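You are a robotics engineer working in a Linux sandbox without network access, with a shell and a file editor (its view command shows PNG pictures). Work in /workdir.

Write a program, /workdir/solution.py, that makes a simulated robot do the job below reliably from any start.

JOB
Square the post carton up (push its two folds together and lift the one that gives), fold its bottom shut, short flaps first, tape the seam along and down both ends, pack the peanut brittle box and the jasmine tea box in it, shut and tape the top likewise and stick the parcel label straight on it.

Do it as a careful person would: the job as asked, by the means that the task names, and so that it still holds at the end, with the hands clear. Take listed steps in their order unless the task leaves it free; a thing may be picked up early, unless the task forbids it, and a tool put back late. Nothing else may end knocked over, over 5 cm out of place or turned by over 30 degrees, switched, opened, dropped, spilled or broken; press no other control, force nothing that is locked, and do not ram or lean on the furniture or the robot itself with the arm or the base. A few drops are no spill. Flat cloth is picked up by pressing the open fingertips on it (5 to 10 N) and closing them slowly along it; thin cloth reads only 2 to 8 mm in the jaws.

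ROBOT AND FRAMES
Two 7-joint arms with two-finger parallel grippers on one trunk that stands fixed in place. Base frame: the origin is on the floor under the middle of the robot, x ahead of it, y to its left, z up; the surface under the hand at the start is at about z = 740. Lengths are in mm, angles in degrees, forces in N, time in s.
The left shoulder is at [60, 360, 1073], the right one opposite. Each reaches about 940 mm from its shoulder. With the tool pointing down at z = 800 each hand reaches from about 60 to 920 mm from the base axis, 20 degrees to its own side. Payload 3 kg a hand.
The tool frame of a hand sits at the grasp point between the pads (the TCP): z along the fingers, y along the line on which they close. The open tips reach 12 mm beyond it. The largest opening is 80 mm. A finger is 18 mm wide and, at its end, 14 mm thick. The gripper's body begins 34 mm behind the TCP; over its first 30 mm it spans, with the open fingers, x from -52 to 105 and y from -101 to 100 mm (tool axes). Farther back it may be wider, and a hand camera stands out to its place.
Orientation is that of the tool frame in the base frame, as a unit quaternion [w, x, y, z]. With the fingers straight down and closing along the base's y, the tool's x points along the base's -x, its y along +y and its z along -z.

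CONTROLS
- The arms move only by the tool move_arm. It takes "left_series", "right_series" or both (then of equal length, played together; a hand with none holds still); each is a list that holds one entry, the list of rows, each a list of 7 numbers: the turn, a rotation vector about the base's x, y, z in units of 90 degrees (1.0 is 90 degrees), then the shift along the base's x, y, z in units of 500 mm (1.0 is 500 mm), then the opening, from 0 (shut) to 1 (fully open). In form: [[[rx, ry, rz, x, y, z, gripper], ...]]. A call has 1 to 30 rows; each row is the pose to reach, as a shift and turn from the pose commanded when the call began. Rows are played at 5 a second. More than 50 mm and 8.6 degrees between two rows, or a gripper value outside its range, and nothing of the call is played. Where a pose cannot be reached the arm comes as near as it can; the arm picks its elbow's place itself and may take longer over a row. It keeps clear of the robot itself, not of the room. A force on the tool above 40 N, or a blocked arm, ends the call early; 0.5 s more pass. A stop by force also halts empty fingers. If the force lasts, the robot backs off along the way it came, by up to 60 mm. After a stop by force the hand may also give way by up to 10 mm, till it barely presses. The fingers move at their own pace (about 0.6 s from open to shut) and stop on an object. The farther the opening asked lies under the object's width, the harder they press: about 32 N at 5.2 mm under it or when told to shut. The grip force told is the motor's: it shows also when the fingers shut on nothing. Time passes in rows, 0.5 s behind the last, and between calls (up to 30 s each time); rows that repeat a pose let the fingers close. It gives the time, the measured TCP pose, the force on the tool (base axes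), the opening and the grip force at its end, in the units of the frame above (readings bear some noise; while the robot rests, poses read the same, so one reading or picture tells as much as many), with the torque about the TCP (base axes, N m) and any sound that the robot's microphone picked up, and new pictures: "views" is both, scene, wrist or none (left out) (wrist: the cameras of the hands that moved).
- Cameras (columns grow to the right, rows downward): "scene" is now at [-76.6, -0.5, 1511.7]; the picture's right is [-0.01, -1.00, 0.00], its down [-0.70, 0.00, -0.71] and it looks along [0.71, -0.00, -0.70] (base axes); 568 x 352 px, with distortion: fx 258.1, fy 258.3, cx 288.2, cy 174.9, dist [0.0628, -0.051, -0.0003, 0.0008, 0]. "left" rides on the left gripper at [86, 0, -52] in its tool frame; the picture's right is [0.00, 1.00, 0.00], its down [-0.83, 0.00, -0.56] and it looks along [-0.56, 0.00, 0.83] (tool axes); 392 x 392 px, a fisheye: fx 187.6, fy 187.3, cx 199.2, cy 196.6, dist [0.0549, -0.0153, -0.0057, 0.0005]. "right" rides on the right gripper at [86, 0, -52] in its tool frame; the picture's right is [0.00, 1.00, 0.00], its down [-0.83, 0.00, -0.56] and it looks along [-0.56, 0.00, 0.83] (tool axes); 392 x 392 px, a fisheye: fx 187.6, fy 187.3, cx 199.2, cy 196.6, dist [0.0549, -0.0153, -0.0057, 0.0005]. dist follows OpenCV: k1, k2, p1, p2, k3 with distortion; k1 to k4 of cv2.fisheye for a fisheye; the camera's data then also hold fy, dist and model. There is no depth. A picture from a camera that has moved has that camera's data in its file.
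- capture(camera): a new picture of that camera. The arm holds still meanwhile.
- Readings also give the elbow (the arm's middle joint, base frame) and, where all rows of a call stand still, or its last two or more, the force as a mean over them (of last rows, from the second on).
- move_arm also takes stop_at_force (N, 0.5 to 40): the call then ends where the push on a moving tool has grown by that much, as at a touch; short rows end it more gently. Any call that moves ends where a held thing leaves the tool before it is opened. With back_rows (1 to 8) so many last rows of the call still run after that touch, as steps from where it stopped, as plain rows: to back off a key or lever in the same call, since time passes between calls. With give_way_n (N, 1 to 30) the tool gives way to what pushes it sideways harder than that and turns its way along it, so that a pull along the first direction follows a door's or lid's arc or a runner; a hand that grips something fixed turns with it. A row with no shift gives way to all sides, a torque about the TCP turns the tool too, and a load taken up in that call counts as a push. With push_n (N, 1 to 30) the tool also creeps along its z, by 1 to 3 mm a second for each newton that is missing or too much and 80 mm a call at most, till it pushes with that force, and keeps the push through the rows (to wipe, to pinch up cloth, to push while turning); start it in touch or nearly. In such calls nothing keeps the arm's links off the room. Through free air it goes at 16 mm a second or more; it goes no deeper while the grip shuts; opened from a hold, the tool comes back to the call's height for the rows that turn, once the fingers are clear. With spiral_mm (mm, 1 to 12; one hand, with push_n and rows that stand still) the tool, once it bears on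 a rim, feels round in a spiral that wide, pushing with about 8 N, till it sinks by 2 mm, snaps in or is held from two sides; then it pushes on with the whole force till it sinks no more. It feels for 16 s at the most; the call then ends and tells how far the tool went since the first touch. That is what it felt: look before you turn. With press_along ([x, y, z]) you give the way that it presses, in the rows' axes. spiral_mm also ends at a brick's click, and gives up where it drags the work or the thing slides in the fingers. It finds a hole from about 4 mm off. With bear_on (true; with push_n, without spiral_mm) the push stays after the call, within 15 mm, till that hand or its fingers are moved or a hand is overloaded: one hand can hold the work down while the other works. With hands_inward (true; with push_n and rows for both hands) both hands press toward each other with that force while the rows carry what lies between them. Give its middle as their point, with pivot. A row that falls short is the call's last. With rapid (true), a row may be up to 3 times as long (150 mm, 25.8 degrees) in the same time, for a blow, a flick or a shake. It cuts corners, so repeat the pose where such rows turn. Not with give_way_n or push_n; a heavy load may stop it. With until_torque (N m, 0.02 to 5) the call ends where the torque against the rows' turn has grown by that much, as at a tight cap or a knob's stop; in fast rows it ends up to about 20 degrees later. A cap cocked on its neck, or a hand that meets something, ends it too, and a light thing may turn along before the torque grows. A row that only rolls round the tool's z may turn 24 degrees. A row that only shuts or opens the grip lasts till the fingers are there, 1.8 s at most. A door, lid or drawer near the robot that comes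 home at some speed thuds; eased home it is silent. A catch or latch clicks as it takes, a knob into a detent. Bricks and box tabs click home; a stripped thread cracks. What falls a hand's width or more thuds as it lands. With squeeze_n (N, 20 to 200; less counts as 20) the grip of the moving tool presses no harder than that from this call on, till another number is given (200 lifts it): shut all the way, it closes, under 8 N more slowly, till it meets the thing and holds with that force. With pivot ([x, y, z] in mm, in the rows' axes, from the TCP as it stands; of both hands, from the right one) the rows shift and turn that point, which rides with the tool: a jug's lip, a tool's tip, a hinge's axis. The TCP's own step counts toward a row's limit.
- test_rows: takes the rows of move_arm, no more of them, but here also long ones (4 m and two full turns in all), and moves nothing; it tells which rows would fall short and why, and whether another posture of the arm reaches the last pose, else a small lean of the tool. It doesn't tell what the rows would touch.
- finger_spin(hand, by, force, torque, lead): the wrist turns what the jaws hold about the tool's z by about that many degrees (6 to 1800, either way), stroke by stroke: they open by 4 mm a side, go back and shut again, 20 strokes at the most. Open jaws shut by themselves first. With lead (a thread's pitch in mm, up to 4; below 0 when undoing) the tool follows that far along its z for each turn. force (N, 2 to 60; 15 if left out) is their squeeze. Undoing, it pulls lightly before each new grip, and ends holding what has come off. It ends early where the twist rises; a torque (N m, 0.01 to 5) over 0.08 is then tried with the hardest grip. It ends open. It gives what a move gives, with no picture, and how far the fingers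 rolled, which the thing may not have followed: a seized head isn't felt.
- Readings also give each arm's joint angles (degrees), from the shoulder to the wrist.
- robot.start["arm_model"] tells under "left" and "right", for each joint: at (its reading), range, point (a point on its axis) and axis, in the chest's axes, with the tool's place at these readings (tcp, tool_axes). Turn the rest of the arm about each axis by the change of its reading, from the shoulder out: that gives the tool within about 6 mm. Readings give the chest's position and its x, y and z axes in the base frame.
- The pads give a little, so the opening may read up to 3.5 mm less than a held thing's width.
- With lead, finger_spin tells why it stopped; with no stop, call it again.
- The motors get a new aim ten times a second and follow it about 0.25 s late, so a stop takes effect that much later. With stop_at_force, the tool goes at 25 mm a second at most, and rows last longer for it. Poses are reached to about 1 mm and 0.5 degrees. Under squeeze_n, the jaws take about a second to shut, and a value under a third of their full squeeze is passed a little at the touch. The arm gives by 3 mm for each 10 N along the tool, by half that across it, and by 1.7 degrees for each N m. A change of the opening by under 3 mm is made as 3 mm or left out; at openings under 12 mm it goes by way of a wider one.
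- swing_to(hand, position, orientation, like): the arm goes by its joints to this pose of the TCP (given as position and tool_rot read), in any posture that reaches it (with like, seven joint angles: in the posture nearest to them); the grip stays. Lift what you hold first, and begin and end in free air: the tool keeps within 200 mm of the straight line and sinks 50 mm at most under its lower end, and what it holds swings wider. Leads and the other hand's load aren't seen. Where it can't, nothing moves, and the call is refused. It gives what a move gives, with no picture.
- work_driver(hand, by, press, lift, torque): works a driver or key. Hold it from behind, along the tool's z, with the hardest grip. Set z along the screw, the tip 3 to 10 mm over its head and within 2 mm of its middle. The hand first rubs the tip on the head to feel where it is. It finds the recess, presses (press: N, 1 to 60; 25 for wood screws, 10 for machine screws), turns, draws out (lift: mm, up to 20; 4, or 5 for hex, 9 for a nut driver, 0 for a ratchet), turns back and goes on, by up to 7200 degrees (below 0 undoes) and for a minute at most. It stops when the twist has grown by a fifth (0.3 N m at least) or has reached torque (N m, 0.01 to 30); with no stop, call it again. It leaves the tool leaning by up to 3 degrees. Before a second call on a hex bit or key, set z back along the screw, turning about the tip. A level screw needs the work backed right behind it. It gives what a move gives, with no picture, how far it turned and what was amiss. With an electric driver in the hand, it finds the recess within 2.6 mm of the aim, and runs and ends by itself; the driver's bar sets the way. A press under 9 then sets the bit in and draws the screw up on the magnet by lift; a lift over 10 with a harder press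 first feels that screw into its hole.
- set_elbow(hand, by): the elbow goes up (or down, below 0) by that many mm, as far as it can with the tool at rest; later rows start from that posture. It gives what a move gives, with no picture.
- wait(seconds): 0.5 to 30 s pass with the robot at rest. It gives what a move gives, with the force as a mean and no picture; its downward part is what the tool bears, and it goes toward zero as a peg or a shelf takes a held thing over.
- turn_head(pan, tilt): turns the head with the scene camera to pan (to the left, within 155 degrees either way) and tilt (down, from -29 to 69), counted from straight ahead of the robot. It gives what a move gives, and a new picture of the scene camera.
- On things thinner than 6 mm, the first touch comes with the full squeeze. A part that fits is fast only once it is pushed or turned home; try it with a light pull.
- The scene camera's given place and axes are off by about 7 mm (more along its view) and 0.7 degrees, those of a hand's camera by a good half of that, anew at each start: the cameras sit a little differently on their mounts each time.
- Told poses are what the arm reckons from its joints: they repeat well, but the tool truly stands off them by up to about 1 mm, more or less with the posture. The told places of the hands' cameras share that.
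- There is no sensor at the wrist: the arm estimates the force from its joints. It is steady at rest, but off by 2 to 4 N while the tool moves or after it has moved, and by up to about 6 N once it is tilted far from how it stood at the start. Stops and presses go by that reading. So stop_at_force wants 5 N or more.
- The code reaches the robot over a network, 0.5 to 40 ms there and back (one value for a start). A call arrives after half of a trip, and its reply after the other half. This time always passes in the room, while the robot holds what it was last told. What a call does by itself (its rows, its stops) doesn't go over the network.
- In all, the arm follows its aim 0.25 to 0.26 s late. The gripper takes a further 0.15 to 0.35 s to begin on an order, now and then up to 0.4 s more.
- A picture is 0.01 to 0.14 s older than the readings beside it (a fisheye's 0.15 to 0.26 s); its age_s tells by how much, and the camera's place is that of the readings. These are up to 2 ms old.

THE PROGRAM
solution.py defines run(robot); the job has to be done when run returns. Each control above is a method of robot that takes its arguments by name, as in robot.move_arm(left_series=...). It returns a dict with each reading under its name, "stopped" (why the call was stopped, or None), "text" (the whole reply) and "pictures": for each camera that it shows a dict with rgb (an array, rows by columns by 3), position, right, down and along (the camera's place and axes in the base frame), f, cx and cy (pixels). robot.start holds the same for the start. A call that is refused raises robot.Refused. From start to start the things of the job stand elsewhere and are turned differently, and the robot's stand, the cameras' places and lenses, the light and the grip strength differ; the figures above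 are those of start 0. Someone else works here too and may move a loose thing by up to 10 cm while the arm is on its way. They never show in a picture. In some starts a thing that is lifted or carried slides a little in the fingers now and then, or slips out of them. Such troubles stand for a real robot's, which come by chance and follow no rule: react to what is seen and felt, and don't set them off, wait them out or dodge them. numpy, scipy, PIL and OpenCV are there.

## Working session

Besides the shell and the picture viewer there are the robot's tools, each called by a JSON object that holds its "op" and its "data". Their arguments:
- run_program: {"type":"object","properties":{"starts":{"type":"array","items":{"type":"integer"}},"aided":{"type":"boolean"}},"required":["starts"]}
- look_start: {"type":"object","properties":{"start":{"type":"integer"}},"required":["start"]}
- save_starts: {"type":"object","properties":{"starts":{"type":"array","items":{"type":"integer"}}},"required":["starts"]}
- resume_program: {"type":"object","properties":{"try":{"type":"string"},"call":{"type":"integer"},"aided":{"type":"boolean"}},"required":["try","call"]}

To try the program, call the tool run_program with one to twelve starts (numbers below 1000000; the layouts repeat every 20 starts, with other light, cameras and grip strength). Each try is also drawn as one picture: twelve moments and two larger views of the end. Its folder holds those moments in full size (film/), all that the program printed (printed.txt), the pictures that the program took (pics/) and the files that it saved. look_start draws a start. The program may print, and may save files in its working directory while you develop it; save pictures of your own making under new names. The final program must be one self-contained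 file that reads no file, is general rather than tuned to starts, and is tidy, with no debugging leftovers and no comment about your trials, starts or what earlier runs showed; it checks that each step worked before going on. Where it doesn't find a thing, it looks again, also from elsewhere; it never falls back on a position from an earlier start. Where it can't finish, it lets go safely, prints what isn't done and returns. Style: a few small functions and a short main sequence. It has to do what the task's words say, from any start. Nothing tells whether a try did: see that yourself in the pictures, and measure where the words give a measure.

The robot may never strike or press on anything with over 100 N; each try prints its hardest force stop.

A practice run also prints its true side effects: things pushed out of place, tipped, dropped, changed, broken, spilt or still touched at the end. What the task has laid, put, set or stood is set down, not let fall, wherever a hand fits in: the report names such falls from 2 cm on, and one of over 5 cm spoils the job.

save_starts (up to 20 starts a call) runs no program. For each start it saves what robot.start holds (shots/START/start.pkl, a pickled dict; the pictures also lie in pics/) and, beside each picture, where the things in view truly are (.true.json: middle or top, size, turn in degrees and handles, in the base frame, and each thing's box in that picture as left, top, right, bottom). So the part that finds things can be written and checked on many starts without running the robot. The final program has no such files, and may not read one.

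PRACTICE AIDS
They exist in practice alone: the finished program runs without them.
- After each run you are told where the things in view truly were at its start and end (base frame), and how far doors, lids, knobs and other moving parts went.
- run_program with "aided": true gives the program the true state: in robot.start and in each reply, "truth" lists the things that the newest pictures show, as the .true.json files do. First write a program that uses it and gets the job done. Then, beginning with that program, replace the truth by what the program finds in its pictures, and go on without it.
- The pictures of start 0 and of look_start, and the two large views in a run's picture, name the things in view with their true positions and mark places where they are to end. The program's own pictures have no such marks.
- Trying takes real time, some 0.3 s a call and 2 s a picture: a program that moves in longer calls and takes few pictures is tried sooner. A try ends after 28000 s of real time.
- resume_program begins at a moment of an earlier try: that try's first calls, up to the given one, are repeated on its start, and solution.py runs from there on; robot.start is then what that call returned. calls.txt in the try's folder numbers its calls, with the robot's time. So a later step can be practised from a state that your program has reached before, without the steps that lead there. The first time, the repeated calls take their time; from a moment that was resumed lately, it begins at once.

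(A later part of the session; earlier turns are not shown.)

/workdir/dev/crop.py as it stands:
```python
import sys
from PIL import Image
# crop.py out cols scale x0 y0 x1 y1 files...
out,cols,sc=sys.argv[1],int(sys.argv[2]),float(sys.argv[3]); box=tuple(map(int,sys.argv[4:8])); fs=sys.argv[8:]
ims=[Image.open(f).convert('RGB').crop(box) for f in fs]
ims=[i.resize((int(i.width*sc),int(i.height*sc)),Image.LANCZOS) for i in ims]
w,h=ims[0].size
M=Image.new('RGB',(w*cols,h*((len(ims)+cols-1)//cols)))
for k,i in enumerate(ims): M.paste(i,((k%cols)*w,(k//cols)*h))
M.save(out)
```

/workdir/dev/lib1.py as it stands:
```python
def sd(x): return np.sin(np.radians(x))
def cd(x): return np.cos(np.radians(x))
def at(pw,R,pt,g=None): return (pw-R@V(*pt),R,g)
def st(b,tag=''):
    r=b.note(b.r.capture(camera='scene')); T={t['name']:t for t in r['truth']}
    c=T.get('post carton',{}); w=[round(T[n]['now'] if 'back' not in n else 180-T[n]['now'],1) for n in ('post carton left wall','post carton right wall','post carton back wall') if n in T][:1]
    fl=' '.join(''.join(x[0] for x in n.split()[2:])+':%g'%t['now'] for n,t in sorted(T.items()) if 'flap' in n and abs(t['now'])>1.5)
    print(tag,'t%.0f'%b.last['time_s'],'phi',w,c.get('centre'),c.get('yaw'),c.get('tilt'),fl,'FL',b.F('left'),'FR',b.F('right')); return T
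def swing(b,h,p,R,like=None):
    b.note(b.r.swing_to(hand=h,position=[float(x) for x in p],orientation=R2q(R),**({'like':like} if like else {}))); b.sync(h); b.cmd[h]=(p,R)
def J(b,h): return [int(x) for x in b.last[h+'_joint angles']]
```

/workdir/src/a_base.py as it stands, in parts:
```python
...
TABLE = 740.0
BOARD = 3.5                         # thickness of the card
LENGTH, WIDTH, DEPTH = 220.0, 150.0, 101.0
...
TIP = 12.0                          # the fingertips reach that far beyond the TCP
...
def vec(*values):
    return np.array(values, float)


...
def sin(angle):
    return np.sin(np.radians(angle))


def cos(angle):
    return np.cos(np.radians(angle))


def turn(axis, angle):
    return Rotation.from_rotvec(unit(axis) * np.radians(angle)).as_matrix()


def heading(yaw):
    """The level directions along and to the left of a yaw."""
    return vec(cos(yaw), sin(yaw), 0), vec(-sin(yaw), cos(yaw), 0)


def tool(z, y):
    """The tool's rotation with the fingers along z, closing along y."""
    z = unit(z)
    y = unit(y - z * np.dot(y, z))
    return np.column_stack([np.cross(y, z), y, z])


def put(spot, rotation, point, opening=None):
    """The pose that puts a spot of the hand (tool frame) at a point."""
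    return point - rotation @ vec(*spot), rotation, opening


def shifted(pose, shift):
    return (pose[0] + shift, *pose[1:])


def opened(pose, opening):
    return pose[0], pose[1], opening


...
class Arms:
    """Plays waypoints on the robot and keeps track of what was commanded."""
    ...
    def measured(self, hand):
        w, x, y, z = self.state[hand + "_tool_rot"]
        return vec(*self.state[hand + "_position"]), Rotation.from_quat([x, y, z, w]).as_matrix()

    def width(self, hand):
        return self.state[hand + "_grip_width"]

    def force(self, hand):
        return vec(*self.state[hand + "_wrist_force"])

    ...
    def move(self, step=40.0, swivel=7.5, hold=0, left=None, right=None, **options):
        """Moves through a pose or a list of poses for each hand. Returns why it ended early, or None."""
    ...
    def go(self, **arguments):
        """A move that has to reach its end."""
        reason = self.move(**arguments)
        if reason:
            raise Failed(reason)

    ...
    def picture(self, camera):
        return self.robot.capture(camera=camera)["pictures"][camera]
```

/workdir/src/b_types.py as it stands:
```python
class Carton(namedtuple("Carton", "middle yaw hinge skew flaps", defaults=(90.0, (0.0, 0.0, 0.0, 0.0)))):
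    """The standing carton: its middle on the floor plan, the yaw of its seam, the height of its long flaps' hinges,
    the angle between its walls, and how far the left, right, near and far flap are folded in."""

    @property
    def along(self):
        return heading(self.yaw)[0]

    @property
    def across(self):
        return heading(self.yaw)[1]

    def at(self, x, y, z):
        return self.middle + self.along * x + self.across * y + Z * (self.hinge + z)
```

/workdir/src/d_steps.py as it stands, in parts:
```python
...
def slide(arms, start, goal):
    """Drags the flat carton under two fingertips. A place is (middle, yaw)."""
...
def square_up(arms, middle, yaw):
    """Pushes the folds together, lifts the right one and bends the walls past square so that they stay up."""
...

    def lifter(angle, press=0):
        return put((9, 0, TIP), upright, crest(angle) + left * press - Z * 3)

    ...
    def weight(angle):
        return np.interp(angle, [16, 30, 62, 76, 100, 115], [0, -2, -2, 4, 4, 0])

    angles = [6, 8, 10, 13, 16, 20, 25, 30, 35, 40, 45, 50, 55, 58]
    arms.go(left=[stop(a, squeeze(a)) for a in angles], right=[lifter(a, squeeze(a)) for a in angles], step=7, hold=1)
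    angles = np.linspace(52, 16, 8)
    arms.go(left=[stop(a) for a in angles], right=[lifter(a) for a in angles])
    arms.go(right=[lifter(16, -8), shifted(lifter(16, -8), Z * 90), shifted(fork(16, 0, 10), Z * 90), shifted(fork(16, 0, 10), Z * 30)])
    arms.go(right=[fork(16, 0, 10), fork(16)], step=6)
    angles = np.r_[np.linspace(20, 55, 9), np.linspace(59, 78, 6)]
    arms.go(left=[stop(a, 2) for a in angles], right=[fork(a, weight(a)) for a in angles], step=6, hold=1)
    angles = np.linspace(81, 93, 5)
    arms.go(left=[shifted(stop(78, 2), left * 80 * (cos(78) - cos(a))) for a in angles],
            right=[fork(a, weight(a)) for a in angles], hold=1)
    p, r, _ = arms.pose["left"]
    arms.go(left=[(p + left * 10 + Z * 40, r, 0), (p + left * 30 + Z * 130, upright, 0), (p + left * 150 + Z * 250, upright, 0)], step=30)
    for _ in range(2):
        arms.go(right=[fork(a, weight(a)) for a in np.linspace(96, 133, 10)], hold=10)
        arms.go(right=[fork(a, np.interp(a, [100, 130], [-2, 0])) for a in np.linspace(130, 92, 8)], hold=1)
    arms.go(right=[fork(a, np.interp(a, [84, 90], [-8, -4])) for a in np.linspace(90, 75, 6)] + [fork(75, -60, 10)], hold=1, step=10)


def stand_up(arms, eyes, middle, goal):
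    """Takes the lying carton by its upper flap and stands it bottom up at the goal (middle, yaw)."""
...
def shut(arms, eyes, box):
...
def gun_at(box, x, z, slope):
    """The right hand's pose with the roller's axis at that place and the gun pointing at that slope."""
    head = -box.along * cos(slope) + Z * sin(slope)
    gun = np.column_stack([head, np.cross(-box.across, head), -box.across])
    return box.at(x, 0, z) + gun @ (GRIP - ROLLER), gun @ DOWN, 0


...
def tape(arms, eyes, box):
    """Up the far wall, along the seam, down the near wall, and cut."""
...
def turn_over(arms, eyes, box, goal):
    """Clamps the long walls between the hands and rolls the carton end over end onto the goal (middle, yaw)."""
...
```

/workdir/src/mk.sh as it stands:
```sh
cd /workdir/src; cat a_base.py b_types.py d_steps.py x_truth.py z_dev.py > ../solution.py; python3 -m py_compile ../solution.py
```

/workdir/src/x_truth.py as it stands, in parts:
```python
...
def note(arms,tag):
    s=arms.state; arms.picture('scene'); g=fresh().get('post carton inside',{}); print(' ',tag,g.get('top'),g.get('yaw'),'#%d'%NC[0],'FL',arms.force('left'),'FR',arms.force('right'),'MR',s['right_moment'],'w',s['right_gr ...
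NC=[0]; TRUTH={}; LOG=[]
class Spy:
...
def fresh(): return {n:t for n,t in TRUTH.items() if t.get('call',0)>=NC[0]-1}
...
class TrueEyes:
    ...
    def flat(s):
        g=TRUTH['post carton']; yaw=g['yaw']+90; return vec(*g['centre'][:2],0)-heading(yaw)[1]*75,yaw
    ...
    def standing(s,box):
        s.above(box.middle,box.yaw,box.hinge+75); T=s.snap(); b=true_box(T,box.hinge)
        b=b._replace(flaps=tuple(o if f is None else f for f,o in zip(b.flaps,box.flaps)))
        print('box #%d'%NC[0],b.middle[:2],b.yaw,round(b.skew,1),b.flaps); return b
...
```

{"op": "run_program", "data": {"starts": [39], "aided": true}}

```text
start 39: the program ran to its end; ended at 40 s after 18 calls; force stops 1, the hardest at 40 N; side effects: pc carton right is still touched; pc carton back is still touched; pc carton left is still touched; picture: runs/042_start39/film.png
truly, at the start (base frame, mm): post carton middle [642.0, -225.0, 742.0], turned -90.0 degrees; peanut brittle box middle [614.0, 32.0, 758.0], turned -96.0 degrees; post carton inside top [597.0, -225.0, 818.0], turned -90.0 degrees; jasmine tea box middle [525.0, 179.0, 760.0], turned 162.0 degrees; parcel label middle [717.0, 30.0, 815.0], turned -90.0 degrees; label feeder middle [743.0, 30.0, 777.0], turned -90.0 degrees; post carton back bottom flap middle [553.0, -375.0, 751.0], turned to 0.0 degrees (shut 90.0, open 0.0); post carton back wall middle [642.0, -375.0, 751.0], turned to 178.0 degrees (shut 90.0, open 0.0); post carton back top flap middle [731.0, -375.0, 751.0], turned to 0.0 degrees (shut 90.0, open 0.0); post carton front bottom flap middle [553.0, -225.0, 742.0], turned to 0.0 degrees (shut 90.0, open 0.0); post carton left bottom flap middle [557.0, -190.0, 748.0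], turned to 0.0 degrees (shut 90.0, open 0.0); post carton left wall middle [642.0, -190.0, 748.0], turned to 2.0 degrees (shut 90.0, open 0.0); post carton front top flap middle [731.0, -225.0, 742.0], turned to 0.0 degrees (shut 90.0, open 0.0); post carton left top flap middle [727.0, -190.0, 748.0], turned to 0.0 degrees (shut 90.0, open 0.0); red tape gun middle [651.0, -636.0, 769.0], turned 10.0 degrees
truly, at the end (base frame, mm): post carton middle [617.0, -303.0, 742.0], turned -90.0 degrees; peanut brittle box middle [614.0, 32.0, 758.0], turned -96.0 degrees; post carton inside top [572.0, -303.0, 819.0], turned -90.0 degrees; jasmine tea box middle [525.0, 179.0, 760.0], turned 162.0 degrees; parcel label middle [717.0, 30.0, 815.0], turned -90.0 degrees; post carton left wall middle [617.0, -204.0, 818.0], turned to 79.5 degrees (shut 90.0, open 0.0); post carton back wall middle [617.0, -330.0, 893.0], turned to 100.5 degrees (shut 90.0, open 0.0); post carton right wall middle [617.0, -428.0, 818.0], turned to 79.5 degrees (shut 90.0, open 0.0); post carton left bottom flap middle [532.0, -204.0, 818.0], turned to 0.0 degrees (shut 90.0, open 0.0); post carton left top flap middle [702.0, -204.0, 818.0], turned to 0.0 degrees (shut 90.0, open 0.0); post carton back bottom flap middle [528.0, -330.0, 893.0], turned to 0.0 degrees (shut 90.0, open 0.0); post carton right bottom flap middle [532.0, -428.0, 817.0], turned to -0.0 degrees (shut 90.0, open 0.0); post carton right top flap middle [702.0, -428.0, 817.0], turned to -0.0 degrees (shut 90.0, open 0.0); post carton back top flap middle [706.0, -330.0, 893.0], turned to 0.0 degrees (shut 90.0, open 0.0); post carton front bottom flap middle [528.0, -303.0, 742.0], turned to 0.4 degrees (shut 90.0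, open 0.0); post carton front top flap middle [706.0, -303.0, 742.0], turned to 0.1 degrees (shut 90.0, open 0.0)
truly, parts that move: post carton back bottom flap turns from 90 (shut) to 0 (open) degrees: 0 at the start, 0 to 0 on the way, 0 at the end; post carton back wall turns from 90 (shut) to 0 (open) degrees: 178 at the start, 99.4 to 178 on the way, 100.5 at the end; post carton back top flap turns from 90 (shut) to 0 (open) degrees: 0 at the start, 0 to 0 on the way, 0 at the end; post carton front bottom flap turns from 90 (shut) to 0 (open) degrees: 0 at the start, 0 to 0.4 on the way, 0.4 at the end; post carton left bottom flap turns from 90 (shut) to 0 (open) degrees: 0 at the start, 0 to 0 on the way, 0 at the end; post carton left wall turns from 90 (shut) to 0 (open) degrees: 2 at the start, 2 to 80.6 on the way, 79.5 at the end; post carton front top flap turns from 90 (shut) to 0 (open) degrees: 0 at the start, 0 to 0.1 on the way, 0.1 at the end; post carton left top flap turns from 90 (shut) to 0 (open) degrees: 0 at the start, 0 to 0 on the way, 0 at the end
FAILED #17 stopped in row 3 (right hand): the force on the tool passed its limit at 40 N (the readings are from after the stop); the commanded pose is now the measured one
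```

```bash
cd /workdir; cat > src/z_dev.py <<'EOF'
def run(robot):
    arms=Arms(Spy(robot)); eyes=TrueEyes(arms)
    middle=vec(615,-305,0); ahead,left=heading(0); upright=tool(-Z,ahead)
    def heel(angle): return middle + left * (191 - min(80, WIDTH * (1 - cos(angle)))) + Z * (TABLE + BOARD)
    def crest(angle): return heel(angle) - left * (LENGTH + WIDTH * cos(angle) + BOARD * sin(angle)) + Z * WIDTH * sin(angle)
    def stop(angle, press=0):
        lean = np.interp(angle, [42, 72], [0, 28])
        up = lean / 3 + np.interp(angle, [20, 42], [0, 4.5])
        point = heel(angle) - left * (up * cos(angle) - BOARD * sin(angle) + press) + Z * (up * sin(angle) - 1.5)
        return put((-9, 0, TIP), turn(ahead, -lean) @ upright, point)
    def fork(angle, press=0, away=0):
        away += max(0, 14 * (np.tan(np.radians(max(0, angle - 90))) - np.tan(np.radians(12))))
        point = crest(angle) + left * (70 / cos(12) - away) + Z * (BOARD - press)
        return put((0, 35, TIP), tool(left * sin(12) - Z * cos(12), left), point, 70)
    def weight(angle): return np.interp(angle, [16, 30, 62, 76, 100, 115], [0, -2, -2, 4, 4, 0])
    def show(a,L,R):
        arms.picture('scene'); T=fresh(); w=[T[n]['now'] for n in('post carton left wall','post carton right wall','post carton back wall') if n in T]
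        print(round(a),w[:1],arms.force('left'),arms.force('right'),arms.measured('left')[0]-L[0],arms.measured('right')[0]-R[0],T.get('post carton',{}).get('centre'),arms.width('right'),arms.state['right_moment'])
    arms.pose['left']=opened(stop(78,2),0); arms.pose['right']=fork(78,4)
    show(78,stop(78,2),fork(78,4)); arms.picture('right'); arms.picture('left')
    for a in np.arange(79,94,2):
        L=shifted(stop(78, 2), left * 80 * (cos(78) - cos(a))); R=fork(a,weight(a))
        r=arms.move(left=L,right=R,hold=2); show(a,L,R)
        if r: print(r); break
EOF
sh src/mk.sh
```

```text
(no output)
```

{"op": "resume_program", "data": {"try": "042_start39", "call": 16, "aided": true}}

```text
start 39: the program ran to its end; ended at 49 s after 19 calls; force stops 0; side effects: pc carton right is still touched; pc carton back is still touched; pc carton left is still touched; picture: runs/043_start39/film.png
truly, at the start (base frame, mm): post carton middle [642.0, -225.0, 742.0], turned -90.0 degrees; peanut brittle box middle [614.0, 32.0, 758.0], turned -96.0 degrees; post carton inside top [597.0, -225.0, 818.0], turned -90.0 degrees; jasmine tea box middle [525.0, 179.0, 760.0], turned 162.0 degrees; parcel label middle [717.0, 30.0, 815.0], turned -90.0 degrees; label feeder middle [743.0, 30.0, 777.0], turned -90.0 degrees; post carton back bottom flap middle [553.0, -375.0, 751.0], turned to 0.0 degrees (shut 90.0, open 0.0); post carton back wall middle [642.0, -375.0, 751.0], turned to 178.0 degrees (shut 90.0, open 0.0); post carton back top flap middle [731.0, -375.0, 751.0], turned to 0.0 degrees (shut 90.0, open 0.0); post carton front bottom flap middle [553.0, -225.0, 742.0], turned to 0.0 degrees (shut 90.0, open 0.0); post carton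 left bottom flap middle [557.0, -190.0, 748.0], turned to 0.0 degrees (shut 90.0, open 0.0); post carton left wall middle [642.0, -190.0, 748.0], turned to 2.0 degrees (shut 90.0, open 0.0); post carton front top flap middle [731.0, -225.0, 742.0], turned to 0.0 degrees (shut 90.0, open 0.0); post carton left top flap middle [727.0, -190.0, 748.0], turned to 0.0 degrees (shut 90.0, open 0.0); red tape gun middle [651.0, -636.0, 769.0], turned 10.0 degrees
truly, at the end (base frame, mm): post carton middle [618.0, -304.0, 742.0], turned -90.0 degrees; peanut brittle box middle [614.0, 32.0, 758.0], turned -96.0 degrees; jasmine tea box middle [525.0, 179.0, 760.0], turned 162.0 degrees; post carton left wall middle [617.0, -188.0, 818.0], turned to 93.7 degrees (shut 90.0, open 0.0); post carton back wall middle [618.0, -295.0, 895.0], turned to 86.3 degrees (shut 90.0, open 0.0); post carton right wall middle [618.0, -411.0, 819.0], turned to 93.7 degrees (shut 90.0, open 0.0); post carton left bottom flap middle [532.0, -188.0, 818.0], turned to 0.0 degrees (shut 90.0, open 0.0); post carton left top flap middle [702.0, -188.0, 818.0], turned to 0.0 degrees (shut 90.0, open 0.0); post carton back bottom flap middle [529.0, -295.0, 895.0], turned to 0.0 degrees (shut 90.0, open 0.0); post carton back top flap middle [706.0, -294.0, 895.0], turned to 0.0 degrees (shut 90.0, open 0.0); post carton right bottom flap middle [533.0, -412.0, 818.0], turned to -0.0 degrees (shut 90.0, open 0.0); post carton right top flap middle [703.0, -411.0, 818.0], turned to -0.0 degrees (shut 90.0, open 0.0); post carton front bottom flap middle [529.0, -305.0, 742.0], turned to 0.1 degrees (shut 90.0, open 0.0); post carton front top flap middle [706.0, -304.0, 742.0], turned to 0.1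 degrees (shut 90.0, open 0.0); label feeder middle [743.0, 30.0, 777.0], turned -90.0 degrees; red tape gun middle [651.0, -636.0, 769.0], turned 10.0 degrees
truly, parts that move: post carton back bottom flap turns from 90 (shut) to 0 (open) degrees: 0 at the start, 0 to 0 on the way, 0 at the end; post carton back wall turns from 90 (shut) to 0 (open) degrees: 178 at the start, 86.3 to 178 on the way, 86.3 at the end; post carton back top flap turns from 90 (shut) to 0 (open) degrees: 0 at the start, 0 to 0 on the way, 0 at the end; post carton front bottom flap turns from 90 (shut) to 0 (open) degrees: 0 at the start, 0 to 0.1 on the way, 0.1 at the end; post carton left bottom flap turns from 90 (shut) to 0 (open) degrees: 0 at the start, 0 to 0 on the way, 0 at the end; post carton left wall turns from 90 (shut) to 0 (open) degrees: 2 at the start, 2 to 93.7 on the way, 93.7 at the end; post carton front top flap turns from 90 (shut) to 0 (open) degrees: 0 at the start, 0 to 0.1 on the way, 0.1 at the end; post carton left top flap turns from 90 (shut) to 0 (open) degrees: 0 at the start, 0 to 0 on the way, 0 at the end
78 [80.6] [ 1.3  2.5 -3.3] [-0.9 -3.5 15.1] [-0.5  1.6 -2.2] [ 1.2 -2.   6.7] [617.0, -306.0, 746.0] 71.4 [0.07, 0.02, 0.02]
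79 [79.3] [-0.2  1.7  2. ] [ 1.8 -2.8  8.7] [0.8 1.4 0.8] [ 0.9 -1.4  4.2] [617.0, -305.0, 742.0] 69.7 [0.11, 0.12, 0.04]
81 [81.5] [ 0.5 -0.9  2.4] [-0.4 -3.3  9. ] [-0.2 -0.1  0.2] [ 0.8 -0.7  4.2] [617.0, -305.0, 742.0] 70.1 [0.29, 0.0, -0.09]
83 [83.4] [ 0.5 -1.8  0.4] [-0.3 -2.8 10.2] [-0.4  0.1  0.3] [ 0.8 -1.1  4.2] [617.0, -305.0, 742.0] 70.3 [0.32, -0.07, -0.05]
85 [85.5] [-0.4 -0.1  1.4] [-0.7 -2.4 10.4] [-0.2  0.4 -0.1] [ 1.  -1.1  3.8] [617.0, -305.0, 742.0] 70.8 [0.29, -0.02, -0.07]
87 [87.5] [-0.1  0.   2. ] [-0.6 -3.1  9.7] [-0.4  0.2 -0. ] [ 0.9 -1.   4. ] [618.0, -305.0, 742.0] 71.2 [0.28, 0.0, -0.08]
89 [89.6] [ 0.6 -0.4  1.2] [-1.2 -3.8  9.2] [-0.4  0.4  0.1] [ 0.8 -1.   4.2] [618.0, -305.0, 742.0] 71.4 [0.12, -0.07, -0.05]
91 [91.6] [-0.3 -0.6  1.3] [-0.4 -3.1  8.8] [-0.6  0.3  0.1] [ 1.1 -1.3  4. ] [618.0, -305.0, 742.0] 71.2 [0.04, 0.0, -0.03]
93 [93.7] [-1.5  0.5  1.3] [ 0.1 -2.  10.3] [-0.5  0.5 -0. ] [ 1.  -1.6  4.1] [618.0, -304.0, 742.0] 71.2 [-0.02, 0.03, 0.05]
```

```bash
cd /workdir; python3 - <<'EOF'
s=open('src/d_steps.py').read()
a=s.index("    def stop(angle, press=0):"); b=s.index("    def lifter")
s=s[:a]+'''    def stop(angle, press=0):           # beside the left fold
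        lean = np.interp(angle, [42, 72], [0, 28])
        point = heel(angle) - left * (lean / 3 * cos(angle) - BOARD * sin(angle) + press) + Z * (lean / 3 * sin(angle) - 0.5)
        return put((-9, 0, TIP), turn(ahead, -lean) @ upright, point)

    def anchor(angle, press=0):         # on the foot of the left wall
        wall, outward = Z * sin(angle) - left * cos(angle), Z * cos(angle) + left * sin(angle)
        point = heel(angle) + wall * 12 + outward * (BOARD - press)
        return put((-9, 0, TIP), turn(ahead, -np.interp(angle, [42, 72], [0, 28])) @ upright, point)

'''+s[b:]
s=s.replace("""    arms.go(right=[fork(16, 0, 10), fork(16)], step=6)
""","""    arms.go(right=[fork(16, 0, 10), fork(16)], step=6)
    arms.go(left=[shifted(stop(16), left * 2 + Z * 12), anchor(17, -3), anchor(17, 1)], step=6, hold=1)
""")
s=s.replace("left=[stop(a, 2) for a in angles], right=[fork","left=[anchor(a, 1.5) for a in angles], right=[fork")
s=s.replace("""    arms.go(left=[shifted(stop(78, 2), left * 80 * (cos(78) - cos(a))) for a in angles],
            right=[fork(a, weight(a)) for a in angles], hold=1)""","""    note(arms, "78")
    arms.go(left=[shifted(anchor(78, 1.5), left * 80 * (cos(78) - cos(a))) for a in angles],
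            right=[fork(a, weight(a)) for a in angles], step=5, hold=1)""")
s=s.replace("""for a in np.linspace(96, 133, 10)], hold=10)""","""for a in np.linspace(96, 133, 10)], step=7, hold=10)""")
open('src/d_steps.py','w').write(s)
EOF
cat > src/z_dev.py <<'EOF'
def run(robot):
    arms=Arms(Spy(robot)); eyes=TrueEyes(arms)
    m,yaw=eyes.flat(); spot=vec(615,-305,0); work=vec(595,-245,0),3.
    try:
        slide(arms,(m,yaw),(spot,0)); square_up(arms,spot,0); stand_up(arms,eyes,spot,work)
        box=shut(arms,eyes,Carton(*work,917.)); tape(arms,eyes,box)
        box=turn_over(arms,eyes,box,(vec(590,-220,0),-3.)); eyes.standing(box)
    except (Failed,robot.Refused) as e: print('FAILED #%d'%NC[0],e); arms.picture('scene')
EOF
sh src/mk.sh
```

```text
(no output)
```

{"op": "run_program", "data": {"starts": [39], "aided": true}}

```text
start 39: the program ran to its end; ended at 332 s after 152 calls; force stops 1, the hardest at 46 N; side effects: pc carton is still touched; pc carton back is still touched; pc carton front bottom is still touched; picture: runs/044_start39/film.png
truly, at the start (base frame, mm): post carton middle [642.0, -225.0, 742.0], turned -90.0 degrees; peanut brittle box middle [614.0, 32.0, 758.0], turned -96.0 degrees; post carton inside top [597.0, -225.0, 818.0], turned -90.0 degrees; jasmine tea box middle [525.0, 179.0, 760.0], turned 162.0 degrees; parcel label middle [717.0, 30.0, 815.0], turned -90.0 degrees; label feeder middle [743.0, 30.0, 777.0], turned -90.0 degrees; post carton back bottom flap middle [553.0, -375.0, 751.0], turned to 0.0 degrees (shut 90.0, open 0.0); post carton back wall middle [642.0, -375.0, 751.0], turned to 178.0 degrees (shut 90.0, open 0.0); post carton back top flap middle [731.0, -375.0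, 751.0], turned to 0.0 degrees (shut 90.0, open 0.0); post carton front bottom flap middle [553.0, -225.0, 742.0], turned to 0.0 degrees (shut 90.0, open 0.0); post carton left bottom flap middle [557.0, -190.0, 748.0], turned to 0.0 degrees (shut 90.0, open 0.0); post carton left wall middle [642.0, -190.0, 748.0], turned to 2.0 degrees (shut 90.0, open 0.0); post carton front top flap middle [731.0, -225.0, 742.0], turned to 0.0 degrees (shut 90.0, open 0.0); post carton left top flap middle [727.0, -190.0, 748.0], turned to 0.0 degrees (shut 90.0, open 0.0); red tape gun middle [651.0, -636.0, 769.0], turned 10.0 degrees
truly, at the end (base frame, mm): post carton middle [583.0, -315.0, 866.0], turned 0.0 degrees; peanut brittle box middle [614.0, 32.0, 758.0], turned -96.0 degrees; post carton inside top [584.0, -238.0, 911.0], turned 0.0 degrees; jasmine tea box middle [525.0, 179.0, 760.0], turned 162.0 degrees; parcel label middle [717.0, 30.0, 815.0], turned -90.0 degrees; post carton back bottom flap middle [584.0, -199.0, 917.0], turned to 90.2 degrees (shut 90.0, open 0.0); post carton front bottom flap middle [584.0, -277.0, 917.0], turned to 90.0 degrees (shut 90.0, open 0.0); post carton back wall middle [584.0, -161.0, 867.0], turned to 90.1 degrees (shut 90.0, open 0.0); post carton left bottom flap middle [510.0, -238.0, 914.0], turned to 89.9 degrees (shut 90.0, open 0.0); post carton left wall middle [472.0, -238.0, 867.0], turned to 89.9 degrees (shut 90.0, open 0.0); post carton back top flap middle [584.0, -160.0, 778.0], turned to -0.4 degrees (shut 90.0, open 0.0); post carton front top flap middle [583.0, -315.0, 778.0], turned to -0.4 degrees (shut 90.0, open 0.0); post carton left top flap middle [472.0, -237.0, 782.0], turned to 0.0 degrees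 (shut 90.0, open 0.0); label feeder middle [743.0, 30.0, 777.0], turned -90.0 degrees; red tape gun middle [651.0, -636.0, 769.0], turned 10.0 degrees; leaflet middle [991.0, -300.0, 873.0], turned -90.0 degrees
truly, parts that move: post carton back bottom flap turns from 90 (shut) to 0 (open) degrees: 0 at the start, -2.1 to 90.3 on the way, 90.2 at the end; post carton back wall turns from 90 (shut) to 0 (open) degrees: 178 at the start, 47.2 to 178 on the way, 90.1 at the end; post carton back top flap turns from 90 (shut) to 0 (open) degrees: 0 at the start, -0.7 to 2.9 on the way, -0.4 at the end; post carton front bottom flap turns from 90 (shut) to 0 (open) degrees: 0 at the start, -1.5 to 90.3 on the way, 90 at the end; post carton left bottom flap turns from 90 (shut) to 0 (open) degrees: 0 at the start, 0 to 120.7 on the way, 89.9 at the end; post carton left wall turns from 90 (shut) to 0 (open) degrees: 2 at the start, 2 to 132.8 on the way, 89.9 at the end; post carton front top flap turns from 90 (shut) to 0 (open) degrees: 0 at the start, -0.4 to 2.3 on the way, -0.4 at the end; post carton left top flap turns from 90 (shut) to 0 (open) degrees: 0 at the start, 0 to 0 on the way, 0 at the end
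  78 [574.0, -305.0, 818.0] -90.0 #17 FL [0.3 3.9 2.7] FR [-0.6 -4.3  7.5] MR [0.13, -0.1, -0.11] w 70.1
lying #27 [618.0, -296.0, 742.0] 0.0 85.9
box #41 [ 581.2 -245.5] 3.0 82.2 (0.2, 0.1, 0.0, 0.0)
box #49 [ 577.7 -243.3] 1.0 86.9 (0.1, -1.5, 47.4, 0.0)
box #57 [ 578.5 -243.3] 1.0 87.1 (-0.7, -1.4, 47.3, 47.5)
box #65 [ 579.5 -243.3] 1.0 87.1 (-0.7, -1.4, 64.8, 47.4)
box #75 [ 580.4 -243.3] 0.0 87.4 (-0.7, -1.4, 64.8, 66.0)
box #87 [ 572.7 -239.4] -1.0 87.4 (43.9, -1.4, 83.8, 88.6)
box #97 [ 570.  -239.3] -1.0 89.5 (38.6, 44.9, 86.9, 86.3)
box #104 [ 570.5 -240.3] -1.0 89.9 (90.3, 90.3, 90.0, 90.0)
[-30.7, 39.3, 9.4, 87.8, 72.1, 104.6, 52.2]
[-19.9, 39.1, 15.4, 89.3, 78.3, 89.6, 53.3]
  far wall [570.0, -240.0, 911.0] -1.0 #113 FL [ 1.1  2.3 22.4] FR [ 2.8  3.4 -1.8] MR [-0.18, -0.46, -0.27] w 21.8
  top [570.0, -240.0, 911.0] -1.0 #116 FL [ 0.9  2.5 22.5] FR [0.  2.5 5.5] MR [-0.11, -0.08, -0.35] w 21.8
  end [570.0, -239.0, 911.0] -1.0 #125 FL [ 0.6 -1.3 25. ] FR [0.2 2.6 1.9] MR [-0.19, -0.11, -0.1] w 22.3
  near wall [570.0, -239.0, 911.0] -1.0 #128 FL [ 0.7 -1.  24.7] FR [-1.5  2.1 -1.7] MR [-0.15, 0.75, -0.11] w 21.8
  cut [576.0, -238.0, 911.0] 0.0 #130 FL [ 1.5 -1.6 24.2] FR [-9.5  4.4  5.9] MR [-0.14, 1.01, -0.07] w 22.5
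  away [576.0, -238.0, 911.0] 0.0 #133 FL [ 1.5 -1.3 24.2] FR [ 0.   2.6 -3.9] MR [-0.01, 0.36, -0.23] w 22.1
box #143 [ 575.1 -236.3] 0.0 89.9 (90.3, 90.0, 90.0, 90.0)
  clamp [576.0, -237.0, 911.0] 0.0 #148 FL [0.1 4.8 1.1] FR [ 0.3 -3.1 -1.5] MR [0.08, 0.15, 0.06] w 79.8
  up [575.0, -238.0, 911.0] 0.0 #150 FL [ 2.7 -1.4  2.2] FR [1.1 3.9 2.4] MR [-0.15, 0.03, -0.05] w 79.8
FAILED #151 stopped in row 8 (right hand): the force on the tool passed its limit at 46 N (the readings are from after the stop); the commanded pose is now the measured one
```

```bash
cd /workdir; ls runs/044_start39/pics/*.png | tail -14 | tr '\n' ' '; P=$(ls runs/044_start39/pics/*scene.png | tail -8); python3 dev/crop.py /tmp/m.png 4 1.9 270 60 460 260 $P
```

```text
runs/044_start39/pics/125_scene.png runs/044_start39/pics/126_right.png runs/044_start39/pics/127_scene.png runs/044_start39/pics/136_scene.png runs/044_start39/pics/139_scene.png runs/044_start39/pics/150_scene.png runs/044_start39/pics/153_scene.png runs/044_start39/pics/155_scene.png runs/044_start39/pics/158_scene.png runs/044_start39/pics/168_scene.png runs/044_start39/pics/169_right.png runs/044_start39/pics/174_scene.png runs/044_start39/pics/176_scene.png runs/044_start39/pics/178_scene.png 
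```

View /tmp/m.png

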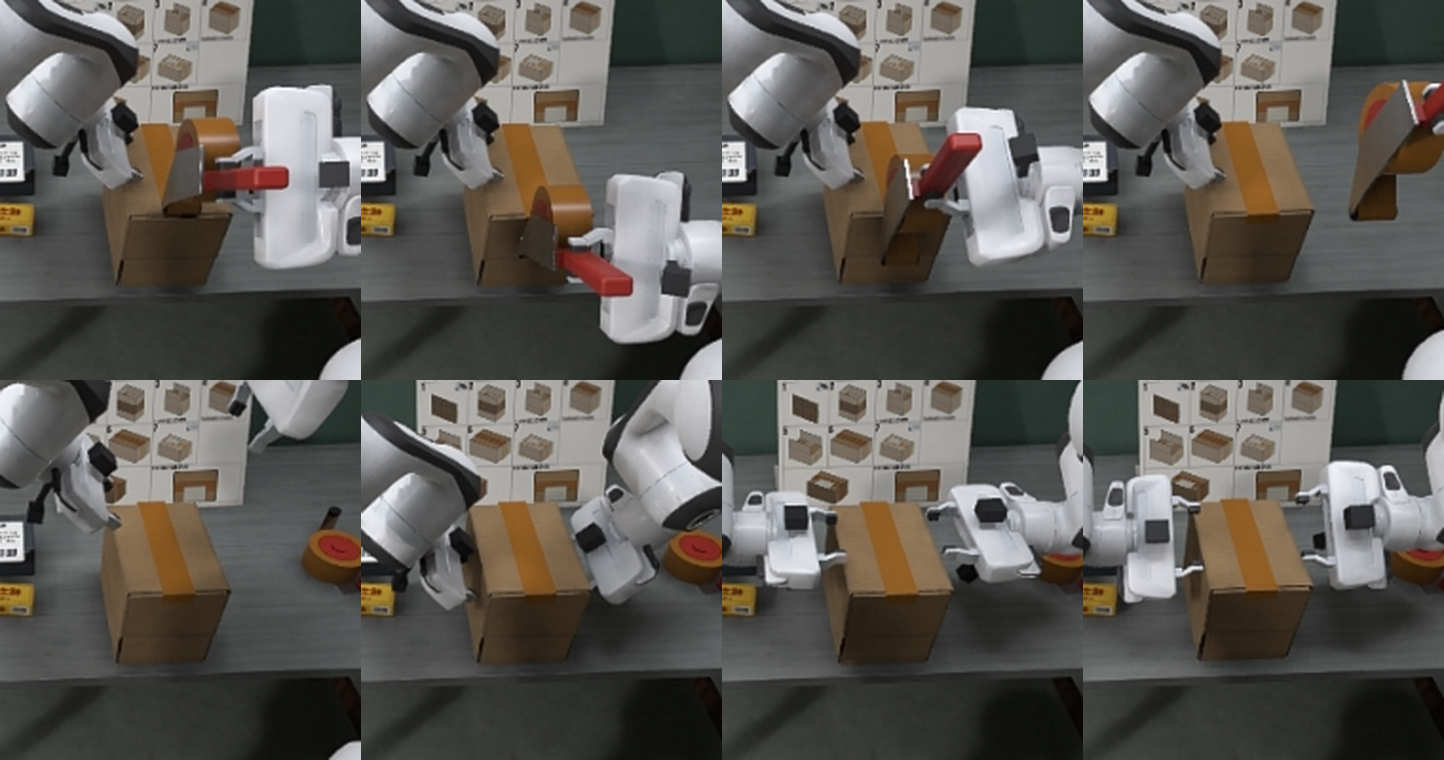

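```bash
cd /workdir; cat dev/kin.py; cat dev/k3.py | head -50
```

```text
import numpy as np, pickle
from scipy.spatial.transform import Rotation as Rot
def _rot(a,t):
    K=np.array([[0,-a[2],a[1]],[a[2],0,-a[0]],[-a[1],a[0],0]]); return np.eye(3)+np.sin(t)*K+(1-np.cos(t))*K@K
class Arm:
    def __init__(s,start,h):
        m=start['arm_model'][h]; A=np.array(start['chest axes']).T; c=np.array(start['chest position'])
        s.at=np.array(m['at']); s.lim=np.array(m['range']); s.pt=np.array(m['point'])@A.T+c; s.ax=np.array(m['axis'])@A.T
        s.ax/=np.linalg.norm(s.ax,axis=1,keepdims=True); s.tcp=A@np.array(m['tcp'])+c; s.R0=Rot.from_matrix(A@np.array(m['tool_axes']).T).as_matrix()
    def fk(s,q):
        R=np.eye(3); t=np.zeros(3); P=[];Ax=[]
        for i in range(7):
            p=R@s.pt[i]+t; a=R@s.ax[i]; P.append(p); Ax.append(a)
            M=_rot(a,np.radians(q[i]-s.at[i])); R=M@R; t=M@(t-p)+p
        return R@s.tcp+t,R@s.R0,np.array(P),np.array(Ax)
    def ik(s,p,R,q,n=60,gain=.3):
        q=np.array(q,float); mid=s.lim.mean(1); half=(s.lim[:,1]-s.lim[:,0])/2
        for k in range(n):
            pp,RR,P,A=s.fk(q); e=np.r_[(p-pp)/300,Rot.from_matrix(R@RR.T).as_rotvec()]
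            J=np.vstack([np.cross(A,pp-P).T/300,A.T])
            Jp=J.T@np.linalg.inv(J@J.T+1e-3*np.eye(6)); z=-gain*((q-mid)/half)**7*(k<n-8)
            dq=Jp@e+(np.eye(7)-Jp@J)@z; dq*=min(1,.3/(np.abs(dq).max()+1e-12))
            q=np.clip(q+np.degrees(dq),s.lim[:,0],s.lim[:,1])
        pp,RR,P,A=s.fk(q)
        return q,np.linalg.norm(p-pp)+np.degrees(Rot.from_matrix(R@RR.T).magnitude())*3
    def margin(s,q): return min((q-s.lim[:,0]).min(),(s.lim[:,1]-q).min())
def arms(st=19):
    d=pickle.load(open(f'/workdir/shots/{st}/start.pkl','rb')); return {h:Arm(d,h) for h in('left','right')}
from scipy.spatial.transform import Slerp
def follow(arm,poses,q):
    """min joint margin & max error along waypoints"""
    q,e=arm.ik(*poses[0],q); Q=[q]; m=arm.margin(q); E=e
    for (p0,R0),(p1,R1) in zip(poses,poses[1:]):
        rv=Rot.from_matrix(R1@R0.T).as_rotvec(); n=max(2,int(np.degrees(np.linalg.norm(rv))/12),int(np.linalg.norm(p1-p0)/60))
        for t in np.linspace(0,1,n+1)[1:]:
            q,e=arm.ik(p0+(p1-p0)*t,Rot.from_rotvec(rv*t).as_matrix()@R0,q,n=16); m=min(m,arm.margin(q)); E=max(E,e)
        Q.append(q)
    return m,E,Q
def best(arm,poses,n=14,seed=0,top=1):
    rng=np.random.default_rng(seed); out=[]
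    for i in range(n):
        q0=[rng.uniform(-90,90),rng.uniform(10,70),rng.uniform(-30,30),100,rng.uniform(-140,140),rng.uniform(40,120),rng.uniform(-180,90)]
        q,e=arm.ik(*poses[0],q0)
        if e>3: continue
        m,E,Q=follow(arm,poses,q)
        if E<6: out.append((m,Q))
    out.sort(key=lambda x:-x[0]); return out[:top]
exec(open('lib0.py').read()); exec(open('lib1.py').read())
from kin import *
import sys
A=arms(19)
def cases(W,yaw,H):
    ax=rot(Z,yaw)@X; lt=np.cross(Z,ax); G=lambda x,z,al: gunpose(W+ax*x+Z*(H+z),-ax,al)
    side=lambda s,p,r=0: frame(-Z*sd(p)-lt*s*cd(p),ax*s)@rot(Z,r)
    yield 'gun','right',[G(140,40,-92),G(140,-50,-92),G(121,0,-92),G(100,12,-100),G(-100,12,-130),G(-122,-55,-150),G(-130,-55,-115)],[-40,35,35,80,60,90,50]
    yield 'short','right',[(W+ax*u+Z*(H+z),rot(ax,20)@frame(-Z,ax)) for u,z in((158,150),(158,80),(0,10),(-158,80))],[10,30,0,90,0,70,-70]
    yield 'long','left',[(W-ax*139+lt*y+Z*(H+z),side(1,p)) for y,z,p in((130,100,0),(80,85,0),(30,65,0),(5,15,25))],[19,42,16,96,108,61,-144]
    yield 'hold1','left',[(W-ax*90+Z*(H+z),frame(ax*sd(50)-Z*cd(50),lt)) for z in(100,15)],[89,44,-39,85,-21,37,78]
    yield 'hold2','left',[(W+ax*10+lt*62+Z*(H+z),side(1,45)) for z in(60,15)],[43,44,0,81,59,35,-91]
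    if H>900:
      for d in(1,-1):
        for h,s,q in(('left',1,[30,42,10,90,80,45,-110]),('right',-1,[-30,20,30,110,60,80,-120])):
            yield 'flip%d'%d,h,[(W+lt*s*90+Z*z,side(s,p,r*s*d)) for z,p,r in((880,25,0),(950,0,0),(950,0,90),(950,0,180),(800,40,180))],q
    else:
        yield 'pack','left',[(W-lt*8+Z*z,rot(ax,-22)@frame(-Z,-ax)) for z in(990,775)],[40,40,0,80,0,70,-160]
        yield 'pack2','right',[(W+lt*8+Z*z,rot(ax,22)@frame(-Z,ax)) for z in(990,775)],[10,30,0,90,0,70,-70]
if __name__=='__main__':
  for W,yaw in((V(600,-260,0),0),(V(600,-260,0),-12),(V(525,-230,0),0),(V(600,-170,0),-5)):
    print(W[:2],yaw)
    for H in(917,841):
        for n,h,P,q in cases(W,yaw,H):
            if H<900 and n in('short',): continue
            r=best(A[h],P,n=6)
            if not r: print('  ',H,n,h,'NONE'); continue
            m,Q=r[0]; print('  ',H,n,h[0],int(m),'J4min',int(min(q[3] for q in Q)),*([[int(x) for x in Q[0]],[int(x) for x in Q[-1]]] if yaw==0 and W[0]==600 else []))
```

```bash
cd /workdir; cat > src/z_dev.py <<'EOF'
def run(robot):
    arms=Arms(Spy(robot)); eyes=TrueEyes(arms)
    box=Carton(vec(570.5,-240,0),-1.,917.)
    def go(tag,**k):
        r=arms.move(**k); note(arms,tag); print('   ',arms.state['right_joint angles'],r or '')
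    go('a',right=gun_at(box,-105,11,-150),swivel=2,hold=1)
    go('b',right=[gun_at(box, -111 - 9 * sin(a), 13 * cos(a) - 2, -150 - a / 7.5) for a in np.linspace(0, 90, 8)], step=3,hold=1)
    go('c',right=gun_at(box,-120,-30,-162),step=3,hold=1)
    go('d',right=gun_at(box,-120,-60,-162),step=3,hold=1)
    for s in (-145,-135,-127,-120): go(s,right=gun_at(box,-122,-60,s),swivel=2,hold=2)
    go('e',right=gun_at(box,-150,-60,-120),step=3,hold=1)
    arms.go(right=shifted(gun_at(box, -160, 60, -110), -box.across * 120), step=10); note(arms,'f')
EOF
sh src/mk.sh
```

```text
(no output)
```

{"op": "resume_program", "data": {"try": "044_start39", "call": 125, "aided": true}}

```text
start 39: the program ran to its end; ended at 302 s after 20 calls; force stops 1, the hardest at 41 N; side effects: pc carton back bottom is still touched; pc gun is still touched; picture: runs/045_start39/film.png
truly, at the start (base frame, mm): post carton middle [642.0, -225.0, 742.0], turned -90.0 degrees; peanut brittle box middle [614.0, 32.0, 758.0], turned -96.0 degrees; post carton inside top [597.0, -225.0, 818.0], turned -90.0 degrees; jasmine tea box middle [525.0, 179.0, 760.0], turned 162.0 degrees; parcel label middle [717.0, 30.0, 815.0], turned -90.0 degrees; label feeder middle [743.0, 30.0, 777.0], turned -90.0 degrees; post carton back bottom flap middle [553.0, -375.0, 751.0], turned to 0.0 degrees (shut 90.0, open 0.0); post carton back wall middle [642.0, -375.0, 751.0], turned to 178.0 degrees (shut 90.0, open 0.0); post carton back top flap middle [731.0, -375.0, 751.0], turned to 0.0 degrees (shut 90.0, open 0.0); post carton front bottom flap middle [553.0, -225.0, 742.0], turned to 0.0 degrees (shut 90.0, open 0.0); post carton left bottom flap middle [557.0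, -190.0, 748.0], turned to 0.0 degrees (shut 90.0, open 0.0); post carton left wall middle [642.0, -190.0, 748.0], turned to 2.0 degrees (shut 90.0, open 0.0); post carton front top flap middle [731.0, -225.0, 742.0], turned to 0.0 degrees (shut 90.0, open 0.0); post carton left top flap middle [727.0, -190.0, 748.0], turned to 0.0 degrees (shut 90.0, open 0.0); red tape gun middle [651.0, -636.0, 769.0], turned 10.0 degrees
truly, at the end (base frame, mm): post carton middle [629.0, -303.0, 866.0], turned 7.0 degrees; peanut brittle box middle [614.0, 32.0, 758.0], turned -96.0 degrees; post carton inside top [619.0, -227.0, 911.0], turned 7.0 degrees; jasmine tea box middle [525.0, 179.0, 760.0], turned 162.0 degrees; parcel label middle [717.0, 30.0, 815.0], turned -90.0 degrees; post carton back bottom flap middle [614.0, -188.0, 917.0], turned to 90.2 degrees (shut 90.0, open 0.0); red tape gun middle [407.0, -356.0, 1128.0], turned 5.0 degrees; post carton left bottom flap middle [546.0, -236.0, 913.0], turned to 89.9 degrees (shut 90.0, open 0.0); post carton back wall middle [610.0, -151.0, 866.0], turned to 90.1 degrees (shut 90.0, open 0.0); post carton front bottom flap middle [624.0, -265.0, 917.0], turned to 90.1 degrees (shut 90.0, open 0.0); post carton left wall middle [508.0, -240.0, 866.0], turned to 89.9 degrees (shut 90.0, open 0.0); post carton back top flap middle [610.0, -153.0, 778.0], turned to 3.0 degrees (shut 90.0, open 0.0); post carton left top flap middle [508.0, -241.0, 781.0], turned to 0.0 degrees (shut 90.0, open 0.0); post carton front top flap middle [629.0, -303.0, 778.0], turned to 0.0 degrees (shut 90.0, open 0.0); label feeder middle [743.0, 30.0, 777.0], turned -90.0 degrees; leaflet middle [991.0, -300.0, 873.0], turned -90.0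 degrees
truly, parts that move: post carton back bottom flap turns from 90 (shut) to 0 (open) degrees: 0 at the start, -2.1 to 90.3 on the way, 90.2 at the end; post carton back wall turns from 90 (shut) to 0 (open) degrees: 178 at the start, 47.2 to 178 on the way, 90.1 at the end; post carton back top flap turns from 90 (shut) to 0 (open) degrees: 0 at the start, -0.7 to 9.6 on the way, 3 at the end; post carton front bottom flap turns from 90 (shut) to 0 (open) degrees: 0 at the start, -1.5 to 90.3 on the way, 90.1 at the end; post carton left bottom flap turns from 90 (shut) to 0 (open) degrees: 0 at the start, 0 to 120.7 on the way, 89.9 at the end; post carton left wall turns from 90 (shut) to 0 (open) degrees: 2 at the start, 2 to 132.8 on the way, 89.9 at the end; post carton front top flap turns from 90 (shut) to 0 (open) degrees: 0 at the start, -4.3 to 2.3 on the way, 0 at the end; post carton left top flap turns from 90 (shut) to 0 (open) degrees: 0 at the start, 0 to 0 on the way, 0 at the end
  a [570.0, -239.0, 911.0] -1.0 #2 FL [ 0.  -0.6 23.3] FR [-0.5  3.   2.9] MR [-0.17, -0.33, -0.3] w 22.1
    [-29.3, -24.6, 8.5, 170.1, 74.5, 104.2, -28.2] 
  b [570.0, -238.0, 911.0] -1.0 #4 FL [-0.3 -0.8 23.6] FR [-8.2  2.2  9.3] MR [-0.29, -0.69, -0.18] w 22.1
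    [-59.5, -27.7, 38.2, 174.0, 75.4, 115.2, -48.5] row 20 (row 20: the arm would meet the robot's body; short by 4.0 mm and 1.0 degrees)
  c [579.0, -238.0, 911.0] 0.0 #6 FL [ 1.3 -1.4 23.2] FR [-12.2   3.2   9. ] MR [0.07, -0.96, -0.2] w 26.0
    [-61.8, -14.7, 41.2, 172.9, 72.5, 105.3, -58.3] 
  d [584.0, -237.0, 911.0] 1.0 #8 FL [ 0.7 -0.8 23.4] FR [-12.8   2.3  11.3] MR [0.07, -2.08, -0.37] w 29.2
    [-63.2, -3.6, 41.9, 171.5, 70.4, 96.3, -64.6] 
  -145 [604.0, -226.0, 910.0] 3.0 #10 FL [ 0.6 -0.8 23.6] FR [-13.7   2.9  15.6] MR [-0.17, -1.91, -0.19] w 30.2
    [-62.7, -15.4, 43.7, 169.0, 75.5, 106.7, -39.1] 
  -135 [619.0, -227.0, 911.0] 7.0 #12 FL [ 0.5 -1.1  7.3] FR [-0.3  2.7 -2.5] MR [-0.35, 0.52, -0.21] w 24.4
    [-61.2, -17.5, 42.8, 166.2, 77.6, 108.9, -24.9] stopped in row 8 (right hand): the force on the tool passed its limit at 41 N (the readings are from after the stop); the commanded pose is now the measured one
  -127 [619.0, -227.0, 911.0] 7.0 #14 FL [ 0.1 -1.3  7. ] FR [ 0.8  2.5 -2.6] MR [-0.05, 0.56, -0.15] w 23.7
    [-60.7, -16.3, 43.3, 162.7, 79.2, 107.9, -11.6] 
  -120 [619.0, -227.0, 911.0] 7.0 #16 FL [ 0.2 -1.3  7.2] FR [-1.3  3.6 -2.5] MR [-0.27, 0.43, -0.51] w 22.9
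    [-60.5, -14.6, 43.7, 159.6, 80.3, 106.8, -2.7] 
  e [619.0, -227.0, 911.0] 7.0 #18 FL [ 0.  -1.4  7. ] FR [-0.1  3.4 -2.4] MR [-0.14, 0.22, -0.13] w 22.9
    [-60.7, -20.1, 42.6, 164.0, 79.9, 110.7, -3.8] 
  f [619.0, -227.0, 911.0] 7.0 #20 FL [ 0.4 -0.4  6.8] FR [ 0.7  3.8 -1.6] MR [-0.11, 0.36, -0.02] w 22.3
```

```bash
cd /workdir; P=$(ls runs/045_start39/pics/*scene.png | tail -8); python3 dev/crop.py /tmp/m.png 4 2.3 290 110 440 260 $P
```

```text
(no output)
```

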